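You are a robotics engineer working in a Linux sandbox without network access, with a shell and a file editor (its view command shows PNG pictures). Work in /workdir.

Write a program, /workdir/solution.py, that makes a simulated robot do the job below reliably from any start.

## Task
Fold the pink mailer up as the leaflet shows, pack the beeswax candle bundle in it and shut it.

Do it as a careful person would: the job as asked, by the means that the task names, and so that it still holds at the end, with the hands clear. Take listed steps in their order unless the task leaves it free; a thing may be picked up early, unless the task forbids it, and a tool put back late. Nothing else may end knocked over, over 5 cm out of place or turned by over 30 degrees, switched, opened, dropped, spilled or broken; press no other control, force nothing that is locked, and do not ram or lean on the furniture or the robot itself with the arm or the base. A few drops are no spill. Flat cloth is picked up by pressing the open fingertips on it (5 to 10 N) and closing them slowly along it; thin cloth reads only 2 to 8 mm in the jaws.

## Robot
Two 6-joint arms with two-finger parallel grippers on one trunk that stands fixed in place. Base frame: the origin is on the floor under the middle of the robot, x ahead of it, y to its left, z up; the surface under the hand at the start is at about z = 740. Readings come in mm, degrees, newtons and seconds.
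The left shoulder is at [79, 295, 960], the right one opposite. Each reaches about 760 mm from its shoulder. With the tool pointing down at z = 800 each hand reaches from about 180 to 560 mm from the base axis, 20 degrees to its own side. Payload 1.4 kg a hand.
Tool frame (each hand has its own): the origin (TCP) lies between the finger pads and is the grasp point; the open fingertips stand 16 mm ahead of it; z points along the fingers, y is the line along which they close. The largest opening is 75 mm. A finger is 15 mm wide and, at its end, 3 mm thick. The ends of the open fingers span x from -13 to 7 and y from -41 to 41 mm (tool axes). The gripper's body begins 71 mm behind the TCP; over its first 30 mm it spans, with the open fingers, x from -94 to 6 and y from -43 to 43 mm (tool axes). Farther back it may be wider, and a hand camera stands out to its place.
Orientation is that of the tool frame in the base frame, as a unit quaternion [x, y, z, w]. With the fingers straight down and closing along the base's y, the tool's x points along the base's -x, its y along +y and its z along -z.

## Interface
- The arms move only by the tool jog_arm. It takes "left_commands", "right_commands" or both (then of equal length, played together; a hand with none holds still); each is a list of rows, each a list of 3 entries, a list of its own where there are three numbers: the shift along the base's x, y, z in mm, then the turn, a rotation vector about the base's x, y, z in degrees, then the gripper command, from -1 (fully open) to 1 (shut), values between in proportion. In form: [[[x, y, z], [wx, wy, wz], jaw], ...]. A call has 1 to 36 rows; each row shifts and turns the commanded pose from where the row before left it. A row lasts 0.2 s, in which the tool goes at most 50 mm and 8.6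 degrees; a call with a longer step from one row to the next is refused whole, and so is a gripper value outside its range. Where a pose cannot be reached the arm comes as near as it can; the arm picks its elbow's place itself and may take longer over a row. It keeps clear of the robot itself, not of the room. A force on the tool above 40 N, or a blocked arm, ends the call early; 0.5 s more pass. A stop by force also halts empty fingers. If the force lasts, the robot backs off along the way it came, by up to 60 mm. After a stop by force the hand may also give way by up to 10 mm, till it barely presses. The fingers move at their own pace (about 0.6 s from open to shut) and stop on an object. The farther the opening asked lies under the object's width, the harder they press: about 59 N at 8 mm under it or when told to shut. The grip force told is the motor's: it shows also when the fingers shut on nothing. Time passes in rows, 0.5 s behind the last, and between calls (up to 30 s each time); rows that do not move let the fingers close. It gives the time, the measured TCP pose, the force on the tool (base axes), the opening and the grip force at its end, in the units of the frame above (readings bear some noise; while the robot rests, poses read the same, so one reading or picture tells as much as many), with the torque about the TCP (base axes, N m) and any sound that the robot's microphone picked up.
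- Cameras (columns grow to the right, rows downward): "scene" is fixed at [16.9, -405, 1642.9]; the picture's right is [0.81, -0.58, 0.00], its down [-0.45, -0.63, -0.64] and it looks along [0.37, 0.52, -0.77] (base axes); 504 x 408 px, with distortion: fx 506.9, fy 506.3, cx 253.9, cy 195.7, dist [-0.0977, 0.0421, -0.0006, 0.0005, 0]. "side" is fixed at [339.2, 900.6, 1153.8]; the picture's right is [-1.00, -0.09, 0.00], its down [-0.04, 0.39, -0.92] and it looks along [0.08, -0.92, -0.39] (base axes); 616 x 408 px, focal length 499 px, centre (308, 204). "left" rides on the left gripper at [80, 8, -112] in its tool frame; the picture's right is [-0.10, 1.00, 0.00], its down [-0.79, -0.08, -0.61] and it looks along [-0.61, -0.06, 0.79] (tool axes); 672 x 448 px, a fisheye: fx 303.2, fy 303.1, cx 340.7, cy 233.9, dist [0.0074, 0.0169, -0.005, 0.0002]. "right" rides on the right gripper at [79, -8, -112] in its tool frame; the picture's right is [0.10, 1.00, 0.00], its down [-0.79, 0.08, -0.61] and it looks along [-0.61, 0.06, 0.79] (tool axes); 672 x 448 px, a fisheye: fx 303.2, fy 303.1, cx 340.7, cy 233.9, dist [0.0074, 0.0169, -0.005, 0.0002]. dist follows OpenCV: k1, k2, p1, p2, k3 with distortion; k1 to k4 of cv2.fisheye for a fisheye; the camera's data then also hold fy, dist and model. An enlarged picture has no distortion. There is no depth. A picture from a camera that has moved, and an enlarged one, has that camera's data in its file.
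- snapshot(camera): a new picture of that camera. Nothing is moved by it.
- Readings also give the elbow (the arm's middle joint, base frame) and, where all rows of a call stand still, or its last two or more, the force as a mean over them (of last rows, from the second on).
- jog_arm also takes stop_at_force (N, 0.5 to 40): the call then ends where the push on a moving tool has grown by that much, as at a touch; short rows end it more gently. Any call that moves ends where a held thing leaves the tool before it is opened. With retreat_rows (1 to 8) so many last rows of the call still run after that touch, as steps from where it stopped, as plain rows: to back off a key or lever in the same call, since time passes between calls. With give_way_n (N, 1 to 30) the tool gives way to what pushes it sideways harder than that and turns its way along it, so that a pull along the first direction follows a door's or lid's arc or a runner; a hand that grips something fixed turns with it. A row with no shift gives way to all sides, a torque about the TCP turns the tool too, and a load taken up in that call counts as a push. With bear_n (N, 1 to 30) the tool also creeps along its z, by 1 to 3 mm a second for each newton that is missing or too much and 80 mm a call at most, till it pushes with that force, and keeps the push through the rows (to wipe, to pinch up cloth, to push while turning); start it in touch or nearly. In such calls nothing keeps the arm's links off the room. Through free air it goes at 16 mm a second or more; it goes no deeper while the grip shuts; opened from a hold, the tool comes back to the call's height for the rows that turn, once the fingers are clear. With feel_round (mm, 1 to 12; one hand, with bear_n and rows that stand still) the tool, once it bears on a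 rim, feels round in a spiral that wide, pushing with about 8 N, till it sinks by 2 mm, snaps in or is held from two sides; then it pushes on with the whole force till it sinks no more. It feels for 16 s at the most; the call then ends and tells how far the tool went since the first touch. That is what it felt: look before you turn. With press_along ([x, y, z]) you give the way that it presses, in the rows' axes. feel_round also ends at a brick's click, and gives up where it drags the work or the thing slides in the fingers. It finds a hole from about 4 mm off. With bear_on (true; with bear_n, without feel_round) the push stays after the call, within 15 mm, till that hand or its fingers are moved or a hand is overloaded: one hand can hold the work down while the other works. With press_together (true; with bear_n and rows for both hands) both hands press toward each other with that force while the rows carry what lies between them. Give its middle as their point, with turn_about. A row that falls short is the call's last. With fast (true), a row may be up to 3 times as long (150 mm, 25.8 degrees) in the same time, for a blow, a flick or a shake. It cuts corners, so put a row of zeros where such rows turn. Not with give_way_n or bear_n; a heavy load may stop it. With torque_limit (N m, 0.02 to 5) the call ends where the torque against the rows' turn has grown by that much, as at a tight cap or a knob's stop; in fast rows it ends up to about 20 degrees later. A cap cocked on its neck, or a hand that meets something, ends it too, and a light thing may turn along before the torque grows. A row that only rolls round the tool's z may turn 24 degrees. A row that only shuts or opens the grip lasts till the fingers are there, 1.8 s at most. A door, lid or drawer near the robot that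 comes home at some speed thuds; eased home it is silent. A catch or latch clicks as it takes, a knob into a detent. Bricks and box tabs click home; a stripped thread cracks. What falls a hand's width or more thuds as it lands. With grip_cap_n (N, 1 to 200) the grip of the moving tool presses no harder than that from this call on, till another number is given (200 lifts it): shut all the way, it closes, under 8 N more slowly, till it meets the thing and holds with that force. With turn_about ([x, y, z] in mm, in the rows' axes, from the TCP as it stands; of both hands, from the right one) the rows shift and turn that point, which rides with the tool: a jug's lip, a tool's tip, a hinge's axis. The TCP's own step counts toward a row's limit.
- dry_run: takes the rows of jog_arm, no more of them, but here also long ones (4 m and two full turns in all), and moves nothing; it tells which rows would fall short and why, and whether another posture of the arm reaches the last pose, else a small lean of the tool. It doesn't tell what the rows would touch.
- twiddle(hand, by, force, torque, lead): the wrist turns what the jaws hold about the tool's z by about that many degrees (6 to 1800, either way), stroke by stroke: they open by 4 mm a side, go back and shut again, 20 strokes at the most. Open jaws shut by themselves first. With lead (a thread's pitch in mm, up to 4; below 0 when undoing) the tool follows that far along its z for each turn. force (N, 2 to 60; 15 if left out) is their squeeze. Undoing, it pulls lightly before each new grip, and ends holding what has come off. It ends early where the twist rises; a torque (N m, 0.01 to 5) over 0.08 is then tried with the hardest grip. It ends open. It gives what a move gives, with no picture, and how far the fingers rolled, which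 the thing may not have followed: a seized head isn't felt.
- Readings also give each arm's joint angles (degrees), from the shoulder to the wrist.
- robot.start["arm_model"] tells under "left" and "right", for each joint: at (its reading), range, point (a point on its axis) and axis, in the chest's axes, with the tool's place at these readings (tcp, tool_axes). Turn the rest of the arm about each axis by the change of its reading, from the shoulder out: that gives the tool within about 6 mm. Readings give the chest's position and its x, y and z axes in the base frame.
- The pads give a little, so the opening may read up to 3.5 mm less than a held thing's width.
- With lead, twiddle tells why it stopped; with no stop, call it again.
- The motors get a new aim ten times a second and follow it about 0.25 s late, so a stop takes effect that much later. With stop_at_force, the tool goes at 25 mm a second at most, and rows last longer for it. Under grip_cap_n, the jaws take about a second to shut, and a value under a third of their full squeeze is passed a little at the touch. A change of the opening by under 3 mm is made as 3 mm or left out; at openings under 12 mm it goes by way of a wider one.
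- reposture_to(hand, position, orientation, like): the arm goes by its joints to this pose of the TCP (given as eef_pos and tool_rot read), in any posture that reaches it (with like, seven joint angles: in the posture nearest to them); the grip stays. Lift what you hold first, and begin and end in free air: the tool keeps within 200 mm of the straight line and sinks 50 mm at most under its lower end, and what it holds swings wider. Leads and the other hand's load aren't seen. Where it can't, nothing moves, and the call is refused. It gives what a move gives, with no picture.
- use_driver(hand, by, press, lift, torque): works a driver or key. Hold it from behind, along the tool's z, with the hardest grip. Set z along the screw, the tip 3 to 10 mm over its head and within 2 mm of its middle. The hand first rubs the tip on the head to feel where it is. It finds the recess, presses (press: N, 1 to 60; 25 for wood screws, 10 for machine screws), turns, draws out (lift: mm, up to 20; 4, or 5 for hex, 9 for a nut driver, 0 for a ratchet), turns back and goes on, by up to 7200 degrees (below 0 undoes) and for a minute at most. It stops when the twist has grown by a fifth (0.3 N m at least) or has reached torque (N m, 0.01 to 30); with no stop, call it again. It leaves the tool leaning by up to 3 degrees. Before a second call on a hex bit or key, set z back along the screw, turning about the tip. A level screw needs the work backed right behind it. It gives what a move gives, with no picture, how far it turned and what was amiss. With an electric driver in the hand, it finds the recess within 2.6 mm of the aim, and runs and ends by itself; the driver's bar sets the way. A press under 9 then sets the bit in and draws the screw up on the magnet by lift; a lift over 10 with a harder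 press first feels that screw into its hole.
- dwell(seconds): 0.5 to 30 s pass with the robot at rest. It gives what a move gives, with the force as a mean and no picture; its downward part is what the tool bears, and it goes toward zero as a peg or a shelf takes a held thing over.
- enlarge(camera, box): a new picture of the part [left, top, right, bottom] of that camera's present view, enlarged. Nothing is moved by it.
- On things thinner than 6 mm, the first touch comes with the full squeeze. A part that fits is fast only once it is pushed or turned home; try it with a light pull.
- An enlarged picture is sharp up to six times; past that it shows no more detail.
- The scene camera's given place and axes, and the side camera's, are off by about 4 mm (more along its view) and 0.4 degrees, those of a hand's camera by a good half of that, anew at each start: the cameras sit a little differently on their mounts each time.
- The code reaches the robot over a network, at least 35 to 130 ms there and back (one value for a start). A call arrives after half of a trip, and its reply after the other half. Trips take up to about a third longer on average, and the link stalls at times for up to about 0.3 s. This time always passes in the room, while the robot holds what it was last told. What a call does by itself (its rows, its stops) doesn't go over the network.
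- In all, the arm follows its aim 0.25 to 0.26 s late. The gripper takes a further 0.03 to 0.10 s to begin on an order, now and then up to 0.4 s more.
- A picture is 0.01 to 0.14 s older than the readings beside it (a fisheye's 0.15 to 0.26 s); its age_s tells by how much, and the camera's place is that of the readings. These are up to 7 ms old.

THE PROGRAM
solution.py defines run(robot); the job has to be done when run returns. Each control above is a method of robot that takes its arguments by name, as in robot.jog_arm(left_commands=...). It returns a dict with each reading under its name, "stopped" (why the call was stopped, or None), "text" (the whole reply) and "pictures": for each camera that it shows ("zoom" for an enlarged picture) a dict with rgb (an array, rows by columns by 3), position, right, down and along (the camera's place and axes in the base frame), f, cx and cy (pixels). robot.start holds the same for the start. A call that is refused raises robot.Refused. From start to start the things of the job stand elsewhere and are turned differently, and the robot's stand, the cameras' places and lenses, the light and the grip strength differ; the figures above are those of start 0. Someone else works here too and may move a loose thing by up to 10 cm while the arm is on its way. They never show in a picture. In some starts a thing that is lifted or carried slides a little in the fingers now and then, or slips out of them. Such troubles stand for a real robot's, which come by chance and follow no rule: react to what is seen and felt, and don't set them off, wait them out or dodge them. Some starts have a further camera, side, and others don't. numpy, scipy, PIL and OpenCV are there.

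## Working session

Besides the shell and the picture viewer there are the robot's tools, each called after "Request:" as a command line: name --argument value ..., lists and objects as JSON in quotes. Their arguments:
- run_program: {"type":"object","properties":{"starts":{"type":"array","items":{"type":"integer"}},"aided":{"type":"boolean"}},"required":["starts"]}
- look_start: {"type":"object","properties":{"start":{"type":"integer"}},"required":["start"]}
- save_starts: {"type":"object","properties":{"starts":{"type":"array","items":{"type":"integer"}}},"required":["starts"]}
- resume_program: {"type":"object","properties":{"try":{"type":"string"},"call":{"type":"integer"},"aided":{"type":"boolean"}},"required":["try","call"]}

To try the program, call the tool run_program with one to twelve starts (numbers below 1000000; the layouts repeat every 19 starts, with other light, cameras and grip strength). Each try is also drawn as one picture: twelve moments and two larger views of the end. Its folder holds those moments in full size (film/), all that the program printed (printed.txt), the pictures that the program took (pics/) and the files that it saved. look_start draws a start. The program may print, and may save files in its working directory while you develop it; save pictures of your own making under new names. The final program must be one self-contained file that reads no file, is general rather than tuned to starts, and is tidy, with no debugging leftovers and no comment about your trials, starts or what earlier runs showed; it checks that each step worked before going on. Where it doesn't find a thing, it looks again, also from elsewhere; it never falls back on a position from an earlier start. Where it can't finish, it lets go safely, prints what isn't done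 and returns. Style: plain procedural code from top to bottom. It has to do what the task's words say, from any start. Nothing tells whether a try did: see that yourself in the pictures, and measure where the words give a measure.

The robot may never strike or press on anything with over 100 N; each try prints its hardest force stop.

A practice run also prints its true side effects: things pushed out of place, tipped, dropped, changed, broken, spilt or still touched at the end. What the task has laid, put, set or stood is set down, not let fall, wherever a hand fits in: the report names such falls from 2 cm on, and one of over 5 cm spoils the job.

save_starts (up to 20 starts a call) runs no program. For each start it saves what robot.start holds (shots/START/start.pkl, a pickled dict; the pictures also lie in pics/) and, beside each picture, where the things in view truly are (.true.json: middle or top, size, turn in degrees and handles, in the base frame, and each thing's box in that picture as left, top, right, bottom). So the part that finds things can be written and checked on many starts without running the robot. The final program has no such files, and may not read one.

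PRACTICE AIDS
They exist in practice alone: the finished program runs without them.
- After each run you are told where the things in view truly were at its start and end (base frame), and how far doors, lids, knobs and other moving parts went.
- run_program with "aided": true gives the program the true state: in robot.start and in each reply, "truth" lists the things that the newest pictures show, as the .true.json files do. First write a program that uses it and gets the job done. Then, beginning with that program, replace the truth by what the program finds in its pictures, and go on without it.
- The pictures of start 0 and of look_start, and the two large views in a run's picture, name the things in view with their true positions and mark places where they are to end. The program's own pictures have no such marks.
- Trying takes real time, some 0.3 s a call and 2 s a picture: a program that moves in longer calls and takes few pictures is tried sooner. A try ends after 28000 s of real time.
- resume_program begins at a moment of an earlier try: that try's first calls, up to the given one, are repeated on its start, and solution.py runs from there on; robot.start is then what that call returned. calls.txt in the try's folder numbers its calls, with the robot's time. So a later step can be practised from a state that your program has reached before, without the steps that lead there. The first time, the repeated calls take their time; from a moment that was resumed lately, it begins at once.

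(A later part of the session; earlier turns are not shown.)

```bash
cd /workdir; ls; wc -l src/*.py; cat mk.sh; cat dev/s1.py
```

```text
dev
geo.py
m.png
m2.png
mk.sh
mockall.sh
mont.py
ov.py
ov0.png
ov10.png
pics
rect.py
rect_raw.png
rect_uv.npy
runs
shots
solution.py
src
src_090
src_091
src_092
src_093
src_095
src_old
start0
  207 src/a_model.py
  290 src/b_arm.py
  332 src/c_vision.py
  853 src/d_steps.py
  193 src/e_job.py
 1875 total
#!/bin/bash
# mk.sh file [checkpoint.pkl] : builds dev solution.py from src/*.py + harness + dev/file
cd /workdir; (cat src/[a-y]_*.py dev/harness.py; echo "RESUME='$( [ -n "$2" ] && base64 -w0 $2)'"; cat dev/$1) > solution.py
[ -n "$2" ] && python3 -c "import pickle;print('resume at call',pickle.load(open('$2','rb'))[:2])"
[ -z "$NOMOCK" ] && python3 dev/mock.py ${ST:-6}
def ears1():
    for wall in ("back", "front"):
        fold_to(named(-1, wall + " ear"), 72, fold_ear, -1, wall);square_up(-1, wall, 76)
def side1(): lock_side(1)
def side2(): lock_side(-1)
def cal2(): calibrate()
def run(robot): stages(robot,find_mailer,calibrate,clear_bundle,bring_blank,cal2,raise_front,raise_back,raise_back2,turn_mailer,ears1,fold_ears,side1,side2,fold_lid_flaps,pack_bundle,close_mailer)
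```

```bash
cd /workdir; cat src/e_job.py
```

```text
# ---------------------------------------------------------------- the job

def release():
    """Both hands let go of what they touch and park, the one that holds the mailer down last."""
    for hand in sorted(ARM, key=lambda name: ARM[name]["push"].any()):
        for _ in range(3):
            try:
                if not is_parked(hand):
                    ARM[hand]["gap"] = min(opening(hand) + 25, 75) if opening(hand) > 0.8 else 0
                    move({hand: [raised(hand, 0)]}, rest=3, grip_cap_n=200)
                    let_go(hand)
                break
            except Trouble as trouble:
                print(f"letting go: {trouble}")
    S["hold"] = None


def recover(*guesses):
    """After a failed deed both hands let go and look; each guess is a state in which some folds may be."""
    release()
    shaken(8, 2)
    for hand in ARM:
        view_from(hand, {}, *guesses)
    park()


def ensure(what, done, deed, *args, guesses=()):
    """Repeats a deed, each time from how things are then seen to be, till it is done."""
    tries = mishaps = 0
    while not done(tries):
        tries += 1
        if tries > 9 or mishaps > 2:
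            raise Trouble(what + " did not work")
        try:
            deed(*args)
        except Trouble as trouble:
            print(f"{what}: {trouble}")
            show('trouble')  #D
            mishaps += 1
            recover(*guesses)


def fold_to(name, least, deed, *args):
    """Repeats a deed till a fold stands at that angle or, after several tries, at a little less."""
    ensure("folding the " + name, lambda tries: angle(name) >= least - max(tries - 1, 0), deed, *args,
           guesses=[{name: degrees} for degrees in (5, 30, 55, 82)])


def square_up(side, wall, least):
    """Pushes a wall upright unless it is seen at that angle; what two pushes do not mend, more will not."""
    ensure("squaring the " + wall, lambda tries: angle(wall) >= least - 4 * tries, square_wall, side, wall)


def stage(step):
    """Does a step of the job, beginning it anew from how things are should it fail."""
    for _ in range(2):
        try:
            return step()
        except Trouble as trouble:
            print(trouble)
            recover()
    return step()


def find_mailer():
    """Finds the blank and the table's near edge, which sets the two places where the mailer is worked on."""
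    move({hand: [parked(hand)] for hand in ARM}, rest=2)
    expect("place", (350, 120, 0), 0)
    scene = take_picture("scene")
    if not (see(scene) or see(take_picture("left")) or see(take_picture("right"))):
        raise Trouble("the flat mailer is not seen")
    points, _, table = top_view(scene, 0)
    edge = points[table][:, 0].min()
    S.update(across=(max(edge + 25, 310), 90, -1), facing=(max(edge + 75, 376), 0, -90), hold=None, inside=False)
    print(edge, EDGE.get(layout()))  #D


def calibrate():
    """Each hand views the blank from several sides, which tells the errors of its camera and joints."""
    for hand in ARM:
        k = sign(hand)
        for shift, roll, lean in (((-10, 30, 130), -25, (-10, 0)), ((0, 60, 100), -95, (0, 25)),
                                  ((-20, 0, 110), -55, (-15, -10)), ((0, 80, 140), 5, (-10, 20))):
            x, y, z = box_frame()[1] + np.array(shift) * [1, k, 1]
            tool = turned(cross(UP, (lean[0], k * lean[1], 0))) @ yawed(k * roll) @ DOWN
            views = [pose((np.clip(x, 330, 390), k * (max(k * y, -40) + nearer), z), tool, 75) for nearer in (0, 40, 80, 120)]
            for view in [view for view in views if within_reach(hand, [view])][:1]:
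                move({hand: [view]}, rest=2, free=True)
                picture = take_picture(hand)
                see_fingertips(picture)
                follow(picture)
        move({hand: [parked(hand)]})


def clear_bundle():
    """Lays the bundle aside, out of the way of the blank."""
    S["aside"] = np.array([S["facing"][0] + 14, -350])
    ensure("laying the bundle aside", lambda _: "laid aside" in S, set_aside)
    park()


def lies_at(station):
    off = value("place") - station
    return np.linalg.norm(off[:2]) < 22 and abs(wrap(off[2])) < 8


def fetch_blank():
    """Slides the blank on by a raised flap or, where none is in reach, draws it nearer."""
    park()
    choice = choose_handle(S["across"])
    if not choice:
        handle, spot = ((0, -54, 0), (300, 80, TABLE)) if value("place")[2] > -72 else ((85, 167, 0), (375, 60, TABLE))
        shift = spot - from_box(handle)
        shift *= min(1, 75 / np.linalg.norm(shift))
        hand = drag_blank(shift)
        expect("place", value("place") + [*0.9 * shift[:2], 0], [10, 10, 4])
        look(hand)
        return
    hand, flap = choice
    ignore(flap['name'])  #D
    fold_to(flap["name"], 28, pinch_up, hand, flap)
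    carry(hand, flap, S["across"])
    if flap["name"] != "front":
        ensure("flattening the " + flap["name"], lambda _: angle(flap["name"]) < 28, flatten, hand, flap)


def bring_blank():
    ensure("fetching the blank", lambda _: lies_at(S["across"]), fetch_blank)
    park()


def raise_front():
    ignore('front')  #D
    fold_to("front", 83, fold_front)


def raise_back():
    ignore('tuck')  #D
    fold_to("back", 74, swing_back)


def raise_back2():
    fold_to("back", 85, press_back)
    if S["hold"]:
        let_go("right")
        S["hold"] = None


def turn_mailer():
    ignore('front')  #D
    move({"left": [at(1, (10, 130, 235), 0, (-5, 15)), at(1, (10, 20, 232), 0, (-5, 10))]})
    ensure("turning the mailer", lambda _: lies_at(S["facing"]), carry, "left", flap_at("front", 25, 0), S["facing"])


def fold_ears():
    ignore('back ear', 'front ear')  #D
    for side in (-1, 1):
        for wall in ("back", "front"):
            fold_to(named(side, wall + " ear"), 72, fold_ear, side, wall)
            square_up(side, wall, 76)


def close_side(side):
    """Rolls a side wall over its ears and presses it home."""
    ignore('outer', 'top', 'inner')  #D
    if angle(named(side, "top")) + angle(named(side, "inner")) < 85:
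        for wall in ("front", "back"):
            square_up(side, wall, 85)
        fold_to(named(side, "outer"), 24, lift_side, side)
    roll_side(side)
    click_side(side)


def lock_side(side):
    ensure(f"locking the {worker(side)} wall", lambda _: S["clicks"] >= 2, close_side, side, guesses=side_states(side))
    locked(side)
    S["clicks"] = 0


def fold_lid_flaps():
    for side in (-1, 1):
        fold_to(named(side, "wing"), 82, fold_wing, side)
    fold_to("tuck", 36, fold_tuck)


def pack_bundle():
    ensure("packing the bundle", lambda tries: S["inside"] and abs(S["inside"][0]) < 6 + tries, pack)


def close_mailer():
    ignore('lid', 'tuck')  #D
    ensure("shutting the lid", lambda _: angle("lid") > 84 and angle("tuck") > 70, shut_lid, guesses=lid_states())
    go_home("right", [raised("right", 20)])
```

```bash
cd /workdir; sed -n 1,430p src/d_steps.py
```

```text
# ---------------------------------------------------------------- small deeds

def bent(name, degrees, spread, shift=4):
    """A flap has been worked on, which may also have shifted the mailer."""
    shaken(shift, 1.5)
    expect(name, degrees, spread)


def hover(hand, aim):
    """Takes the hand to a pose over the mailer and looks, till the mailer is found to lie still."""
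    for _ in range(3):
        goal = aim()
        higher = max(aimed(hand)["tip"][2] - goal["tip"][2] - 40, 0)
        above = [pose(goal["tip"] + part * higher * UP, goal["tool"], goal["gap"]) for part in (1, 0.6, 0.3)]
        move({hand: [step for step in above if within_reach(hand, [step])][:1] + [goal]}, rest=2, free=True)
        if look(hand) < 12:
            return
    raise Trouble("the mailer does not stay in place")


def hold(hand, side, point, roll, lean, press=20, floor=0):
    """Presses the fingers on the card or the table, so that the other hand can work on the mailer."""
    aside = np.array(point) + 0.2 * np.array(lean)
    hover(hand, lambda: at(side, (*aside, 100), roll, lean))
    move({hand: [at(side, (*aside, floor + 25), roll, lean)]}, step=20)
    move({hand: [at(side, (*point, floor + 7), roll, lean)]}, step=7, free=True)
    move({hand: [at(side, (*point, floor + 2), roll, lean, push=(0, 0, -press))]}, step=3)
    print('hold', err(hand))  #D


def stroke(hand, path, press):
    """The poses that take pressed fingers along a path on the table, flat side first, or None out of reach."""
    ways = np.gradient(path, axis=0)
    ways /= np.linalg.norm(ways, axis=1)[:, None]
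    rear = np.degrees(np.arctan2(*-ways.mean(0)[1::-1]))
    for heading in rear + np.array([0, 30, -30, 60, -60, 90, -90, 120, -120]):
        goals = [standing(hand, point, heading, press * (0.55 * way - UP)) for point, way in zip(path, ways)]
        above = [pose(goal["tip"] + 60 * UP, goal["tool"]) for goal in (goals[0], goals[-1])]
        if within_reach(hand, above + goals):
            return goals
    return None


def slide(hand, goals):
    """Sets the fingers down at the first of these poses, takes them through the others and lifts them."""
    tip, tool, push = goals[0]["tip"], goals[0]["tool"], goals[0]["push"]
    move({hand: [pose(tip + 60 * UP, tool, 0), pose(tip + 25 * UP, tool)]})
    move({hand: [pose(tip + 6 * UP, tool)]}, step=7, free=True)
    move({hand: [pose(tip, tool, push=push * [0, 0, 1, 0, 0, 0])]}, step=3)
    print('z', end=' ')  #D
    for k in range(1, len(goals), 2):
        print((measured(hand)[0][2] - TABLE).round(1), end=' ')  #D
        move({hand: goals[k:k + 2]}, step=10)
    print((measured(hand)[0][2] - TABLE).round(1), err(hand))  #D
    move({hand: [raised(hand, 1), raised(hand, 60)]})


def drag_blank(shift):
    """Draws the flat blank over the table, pressing on its middle line."""
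    spots = from_box([(0, v, 2) for v in (0, 30, 80, 130, 170)])
    for part in (1, 0.6, 0.3):
        for spot in spots[np.argsort(abs(spots[:, 0] + shift[0] / 2 - 350))]:
            hand = "left" if spot[1] + part * shift[1] / 2 > 0 else "right"
            goals = stroke(hand, np.linspace(spot, spot + part * shift, 5), 12)
            if goals:
                slide(hand, goals)
                return hand
    raise Trouble("the blank lies out of reach")


def go_home(hand, way_out=()):
    """Follows the way out as far as the arm can and goes on to the parking place, by the joints if need be."""
    way = []
    for step in in_steps(hand, way_out, 25, 7):
        if joints_for(hand, step) is None:
            break
        way.append(step)
    rest = in_steps(hand, way + [parked(hand)], 30, 7)[len(way):]
    if any(joints_for(hand, step) is None for step in rest):
        low, high = ARM[hand]["chain"]["range"].T
        start = np.clip(joints_for(hand, way[-1]) if way else ARM[hand]["q"], low + 0.04, high - 0.04)
        rest = [pose(*fingertips(hand, q)) for q in np.linspace(start, joints_for(hand, parked(hand)), 25)]
    move({hand: way + rest})


def let_go(hand):
    """Takes the push off, draws the fingers back along their length and parks the hand."""
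    ease(hand)
    clear = raised(hand, 15)
    go_home(hand, [raised(hand, 1), clear, lifted(drawn_back(clear, 60), 50)])


def is_parked(hand):
    return np.linalg.norm(aimed(hand)["tip"] - parked(hand)["tip"]) < 30


def park():
    """Takes both hands away, the one that holds the mailer down last."""
    for hand in sorted(ARM, key=lambda name: ARM[name]["push"].any()):
        if ARM[hand]["push"].any():
            let_go(hand)
        elif not is_parked(hand):
            go_home(hand)
    S["hold"] = None


def view_from(hand, *guesses):
    """Looks at the whole mailer from high beside it."""
    move({hand: [pose((310, sign(hand) * 240, 925), yawed(-30 * sign(hand)) @ DOWN)]}, rest=2)
    look(hand, *guesses)


def bear(hand, press, push=(0, 0, 0)):
    """Changes the force with which a hand holds the mailer down."""
    move({hand: [dict(aimed(hand), push=np.r_[box_frame()[0] @ push - press * UP, 0, 0, 0])]}, rest=0)


def pinch_pose(flap, tilt, gap, z, press=0, share=1.0, inset=17, inward=0):
    out = flap["out"]
    return at(1, (*(flap["crease"] - inset * out), z), flap["roll"], -tilt * out, gap, -out, (*-inward * out, -press), share)


def pinch_rise(hand, flap):
    """The tilts through which the hand can take a pinched flap up, each with the poses to hold and to leave it."""
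    wide, rise = flap["length"] + 23, []
    for tilt in range(0, 52, 3):
        held = pinch_pose(flap, tilt, flap["length"] + 17 * cos(tilt), 1, PRESS - tilt / 10, inward=5)
        leaving = [pinch_pose(flap, tilt, wide - 5, 1, 8, 1, 12), pinch_pose(flap, tilt - 5, wide, 1, 3, 1, 12),
                   pinch_pose(flap, tilt - 5, wide, 4, inset=12), pinch_pose(flap, tilt / 2, wide, 70, inset=4)]
        if not within_reach(hand, [held, *leaving]):
            break
        rise.append((held, leaving))
    return rise


def pinch_up(hand, flap):
    """Raises a flap some way: one finger stands on the card behind the crease, the other takes the edge up.

    It goes in short steps, since the jaws need time to follow the edge.
    """
    wide = flap["length"] + 23
    hover(hand, lambda: pinch_pose(flap, 0, wide, 70))
    start, rise = max(angle(flap["name"]), 0), pinch_rise(hand, flap)
    span = flap["length"] * cos(start) - start / 15
    if len(rise) < 8:
        raise Trouble(f"the {flap['name']} is out of reach")
    move({hand: [pinch_pose(flap, -2, wide, 25)]})
    move({hand: [pinch_pose(flap, -2, wide, 7)]}, step=7, free=True)
    move({hand: [pinch_pose(flap, -2, wide, 3), pinch_pose(flap, -2, wide, 1, 10, 0.5)]}, step=3)
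    pressed = pinch_pose(flap, -2, span + 17, 1, PRESS, 0.72, inward=4)
    move({hand: [pinch_pose(flap, -2, span + 17, 1, 10, 0.5), pressed]})
    move({hand: [dict(pressed, gap=span + 10)]}, rest=0, grip_cap_n=15)
    print(f"w{opening(hand)-span:.1f},g{S['reading'][hand+'_finger_force']:.0f}", end=' ')  #D
    bent(flap["name"], start + 25, 15)
    for held, leaving in rise[:max(len(rise) - int(start / 4), 8)]:
        move({hand: [dict(held, gap=span - 14)]}, rest=0)
        print(f"{tru(flap['name']):.0f}g{S['reading'][hand+'_finger_force']:.0f}", end=' ')  #D
        if S["reading"][hand + "_finger_force"] < 2:
            break
    wait(2)
    print(f"a{tru(flap['name']):.0f}", err(hand))  #D
    move({hand: leaving[:2]}, rest=2, grip_cap_n=200)
    move({hand: leaving[2:]}, rest=2)
    if MOCK(): value(flap["name"])[:] = 31  #D
    look(hand)
    show('pinched')  #D


def over_bundle(centre, heading, lean, height, gap=None):
    """The right hand's pose across a bundle whose one end points along the heading."""
    return pose((*centre, TABLE + height), yawed(heading) @ turned([0, lean, 0]) @ DOWN, gap)


def easy_grip(bundle):
    """The heading and lean in which the right hand reaches a bundle best."""
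    centre, yaw = bundle["centre"], bundle["yaw"]
    outward = np.degrees(np.arctan2(centre[1] + 300, centre[0] - 60))
    heading = outward / 2 + wrap(2 * (yaw - outward / 2)) / 2
    lean = np.clip((340 - centre[0]) / 3, 0, 30) * cos(heading)
    return heading, lean - np.clip((np.hypot(centre[0] - 60, centre[1] + 300) - 430) / 3, 0, 30) * cos(heading - outward)


def search_bundle():
    """Looks for the bundle with the fixed camera and, failing that, with the right hand from several places."""
    bundle = find_bundle(take_picture("scene"))
    for y, heading in ((-340, 0), (-200, -30), (-200, 30), (-60, 30)):
        if not bundle:
            move({"right": [pose((300, y, 930), yawed(heading) @ DOWN, 75)]}, rest=2, free=True)
            bundle = find_bundle(take_picture("right"))
    if not bundle:
        raise Trouble("the bundle is not seen")
    return bundle


def grip_bundle(grip_at):
    """Brings the hand down round the bundle and shuts it; grip_at gives the pose at a height."""
    move({"right": [grip_at(50)]}, free=True)
    move({"right": [grip_at(8)]}, step=12)
    if measured("right")[0][2] > aimed("right")["tip"][2] + 9:
        raise Trouble("a finger came down on the bundle")
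    move({"right": [raised("right", 0, 0)]}, rest=6, grip_cap_n=15)
    print('bundle grip', opening("right"))  #D
    move({"right": [raised("right", 27)]}, step=15, holding=True)


def take_bundle(grip_for):
    """Looks at the bundle from above, grips it across its middle and lifts it; gives the hand's lean."""
    bundle = search_bundle()
    for _ in range(4):
        heading, lean = grip_for(bundle)
        spot = bundle["centre"] + (lean - 10) * np.array([cos(heading), sin(heading)])
        move({"right": [over_bundle(spot, heading, lean, 85, 75)]}, rest=2, free=True)
        last, bundle = bundle, find_bundle(take_picture("right")) or search_bundle()
        print('bundle', bundle['centre'], round(bundle['yaw']), bundle['whole'], S['true']['bundle'])  #D
        if bundle["whole"] and np.linalg.norm(bundle["centre"] - last["centre"]) < 20:
            break
    heading, lean = grip_for(bundle)
    grip_bundle(lambda height: over_bundle(bundle["centre"], heading, lean, height, 75))
    return lean


def put_bundle(grip):
    """Lowers the bundle to where the hand has that pose, and lets go."""
    move({"right": [lifted(grip, 24)]}, step=20, holding=True)
    steer("right", [lifted(grip, 10)], 5, 3)
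    if MOCK(): S["reading"]["right_gripper_width"] = 50  #D
    if not 44 < opening("right") < 58:
        raise Trouble("the bundle is not in the hand")
    move({"right": [grip]}, step=6)
    print('put', err('right'))  #D
    move({"right": [dict(grip, gap=60)]}, rest=3, grip_cap_n=200)
    move({"right": [raised("right", 45)]}, step=15)
    ease("right")


def set_aside():
    put_bundle(over_bundle(S["aside"], 0, take_bundle(easy_grip), 7))
    S["laid aside"] = True


def in_mailer(point, gap=None):
    return at(1, point, 180, (20, -11), gap)


def bundle_inside():
    """Looks into the mailer with the right hand; gives the bundle's place in it, or None."""
    move({"right": [at(1, (20, -45, 170), 180, (0, -15), 75)]}, rest=2, free=True)
    shaken(5)
    picture = take_picture("right")
    follow(picture)
    bundle = find_bundle(picture)
    move({"right": [at(1, (20, -45, 170), 180, (10, -15), 66)]})
    if bundle:
        u, v, _ = to_box(np.r_[bundle["centre"], TABLE])
        print('inside', np.r_[u, v], bundle['yaw'], bundle['whole'], (np.array(S['true']['bundle'][:3]) - S['true']['box'][:3]) @ yawed(S['true']['box'][3]))  #D
        if bundle["whole"] and abs(u) < 25 and abs(v) < 35 and abs(wrap(2 * (bundle["yaw"] - value("place")[2]))) < 50:
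            return u, v
    return None


def pack():
    """Lays the bundle in the mailer's middle, clear of the wings' way; one that is inside already is shifted."""
    face_mailer()
    inside = S["inside"] is not False and bundle_inside()
    if inside:
        move({"right": [in_mailer((inside[0], -20, 90), 66)]})
        grip_bundle(lambda height: in_mailer((*inside, height + 3), 66))
    else:
        park()
        take_bundle(lambda seen: (20 + wrap(2 * (seen["yaw"] - 20)) / 2, -20))
        view_from("left")
        S["inside"] = None
        way = ((220, -30, 35), (190, -30, 84), (0, -30, 84), (0, 7, 84))
        move({"right": [in_mailer(point) for point in way], "left": [parked("left")]}, step=20, holding=True)
    put_bundle(in_mailer((0, 7, 11)))
    move({"right": [raised("right", 30), at(1, (10, -35, 120), 180, (20, -20), 60)]})
    S["inside"] = bundle_inside()


def flap_at(name, along, roll):
    """The place on a flap of the flat blank where a hand works, and the hand's roll there."""
    panel = PANELS[name]
    out = cross(UP, panel["axis"])[:2]
    crease = panel["crease"][:2] + along * abs(panel["axis"][:2])
    return dict(name=name, crease=crease, out=out, length=((panel["outline"] - crease) @ out).max(), roll=roll)


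def on_flap(flap, radius, degrees, gap=None, press=0):
    """Fingers in line with a flap that stands at that angle, their tips at that distance from its crease."""
    point = (*(flap["crease"] + radius * cos(degrees) * flap["out"]), CARD + radius * sin(degrees))
    return at(1, point, flap["roll"], (90 - degrees) * flap["out"], gap, push=(0, 0, -press))


def stand_up(hand, flap):
    """Shuts upright fingers on a raised flap and rises with it; gives the tips' distance from the crease."""
    length, start = flap["length"], angle(flap["name"])
    depth = min(length * sin(start) - 3.5, 24)

    def grip(degrees, gap, spare, z=0):
        point = flap["crease"] + (length * cos(degrees) + spare - gap / 2) * flap["out"]
        return at(1, (*point, CARD / 2 + length * sin(degrees) - depth + z), flap["roll"], gap=gap)

    hover(hand, lambda: grip(start, 66, 12, 65))
    move({hand: [grip(start, 66, 12, 25)]})
    move({hand: [grip(start, 66, 12)]}, step=6, free=True)
    widest = depth * cos(start) / sin(start) + 4
    way = [grip(start, gap, (gap - widest) / 5) for gap in np.linspace(66, widest, 5)[1:]]
    for gap in np.arange(widest - 4, 13, -4):
        way.append(dict(grip(np.degrees(np.arctan2(depth, gap - 3)), gap, 0, 1), gap=gap - 3))
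    move({hand: way + [on_flap(flap, length - depth, 90, 0)]}, step=5, rest=3)
    print(err(hand))  #D
    if opening(hand) < 0.8:
        raise Trouble(f"the fingers missed the {flap['name']}")
    return length - depth


def carry_poses(grip, goal):
    """The poses that take a grip on the mailer along as the mailer goes to a new place (x, y, yaw)."""
    turn = wrap(goal[2] - value("place")[2])
    end = np.array([*goal[:2], TABLE]) + yawed(turn) @ (grip["tip"] - box_frame()[1])
    return [pose(grip["tip"] + part * (end - grip["tip"]), yawed(part * turn) @ grip["tool"]) for part in np.linspace(0, 1, 7)]


def choose_handle(station):
    """A hand and a place on a flap that serve to raise that flap and to carry the blank by it."""
    if value("place")[2] > -72:
        flaps = [flap_at("front", along, 0) for along in (25, -25, 50, -50, 72)]
    else:
        flaps = [flap_at("right wing", 167, 90), flap_at("right back ear", 76, 90)]
    choices = [(len(pinch_rise(hand, flap)), hand, flap) for flap in flaps for hand in ARM if within_reach(hand, [
        pinch_pose(flap, 0, 70, 70), pinch_pose(flap, -2, 66, 1, PRESS, 0.7), pinch_pose(flap, 0, 75, 65, inset=4),
        *carry_poses(on_flap(flap, 30, 90), station)])]
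    steps, *choice = max(choices, key=lambda each: each[0], default=[0])
    return choice if steps > 13 else None


def carry(hand, flap, goal):
    """Slides the mailer to a new place (x, y, yaw) by a raised flap."""
    stand_up(hand, flap)
    move({hand: carry_poses(raised(hand, 2), goal)}, step=15, swivel=5)
    show('carried');print(err(hand))  #D
    now, out = aimed(hand), yawed(goal[2]) @ (*flap["out"], 0)
    move({hand: [pose(now["tip"] + 16 * out, now["tool"], 56)]}, step=6, rest=2)
    move({hand: [raised(hand, 65)]}, step=15)
    bent(flap["name"], max(angle(flap["name"]), 48), 6)
    expect("place", goal, [10, 10, 3])
    look(hand)


def pinch_across(flap):
    """Pinches up the front wall or the tuck, once the blank is back in its place should it have strayed."""
    if len(pinch_rise("left", flap)) < 14:
        fetch_blank()
    pinch_up("left", flap)


def fold_front():
    """Bends the front wall far over, so that it springs back to upright."""
    flap = flap_at("front", 25, 0)
    fold_to("front", 28, pinch_across, flap)
    radius = stand_up("left", flap)
    move({"left": [on_flap(flap, radius, a, None, (a - 80) / 14) for a in np.linspace(90, 150, 9)]}, swivel=4, rest=2)
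    wait(8)
    show('overfolded', only=('front',));print(err('left'))  #D
    move({"left": [on_flap(flap, radius, a) for a in np.linspace(150, 105, 7)]}, swivel=5, rest=0)
    move({"left": [on_flap(flap, radius, 100, 50)]}, rest=2)
    move({"left": [raised("left", 65)]}, step=15, rest=2)
    bent("front", 85, 6, 6)
    for name in ("left front ear", "right front ear"):
        expect(name, -10, 5)
    look("left")


def on_tuck(radius, degrees, lean=0, force=0, gap=None):
    """The left hand's grip on the tuck where the back wall and lid stand at that angle."""
    way, finger = np.array([0, cos(degrees), sin(degrees)]), np.array([0, -sin(lean), cos(lean)])
    return at(1, (10, 54, CARD) + 155 * way + radius * finger, 0, (0, -lean), gap, push=force * cross((1, 0, 0), way))


def front_stop():
    """Sets the right hand's fingers at the foot of the front wall, so that the mailer cannot slide away."""
    if S["hold"] != "front":
        hold("right", 1, (15, -58), 0, (0, -58), 8)
        S["hold"] = "front"


def swing_way(radius):
    """The poses that take the lid far over by its tuck and those that bring it back upright, or None out of reach."""
    for lean in range(24, 5, -3):
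        over = [on_tuck(radius, a, lean * max(a - 60, 0) / 92, min(a / 30 - 1, 3)) for a in range(44, 153, 6)]
        back = [on_tuck(radius, a, lean * (a - 86) / 60) for a in range(140, 85, -6)]
        if within_reach("left", [*over, *back, lifted(back[-1], 50), on_back(152, force=7)]):
            return over, back
    return None


def grip_tuck():
    """Shuts the left hand on the tuck, whether the lid lies flat or stands up; gives the tips' way from its crease."""
    if angle("back") + angle("lid") < 10:
        return stand_up("left", flap_at("tuck", 10, 0))

    def grip(spare, gap):
        lean = np.clip(90 - angle("back") - angle("lid") - angle("tuck"), -20, 45)
        return drawn_back(at(1, folded(1, "tuck", (10, 234, CARD / 2), {}), 0, (0, lean), gap), spare)

    hover("left", lambda: grip(50, 66))
    move({"left": [grip(0, 66)]}, step=10, free=True)
    move({"left": [grip(0, 0)]}, rest=5)
    return 24


def swing_back():
    """Swings the lid over by its tuck; the other hand holds the base down, then keeps it from sliding."""
    park()
    if angle("back") + angle("lid") < 10:
        fold_to("tuck", 26, pinch_across, flap_at("tuck", 10, 0))
    if not (swing_way(28) and within_reach("right", [at(1, (15, -58, 0), 0, (0, -58), push=(0, 0, -9))])):
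        fetch_blank()
    hold("right", 1, (25, 28), 0, (0, -25), 15)
    start, radius = int(np.clip(angle("back"), 0, 72)), grip_tuck()
    move({"left": [on_tuck(radius, a, 0, min(a / 6, 2)) for a in range(start, 85, 6)]}, step=18, rest=0)
    move({"left": [on_tuck(radius, a) for a in range(78, 40, -6)]}, step=18)
    show('lid')  #D
    let_go("right")
    for name, degrees in (("back", 38), ("lid", 3), ("tuck", 48)):
        expect(name, degrees, 5)
    front_stop()
    way = swing_way(radius)
    if not way:
        raise Trouble("the lid is out of reach")
```

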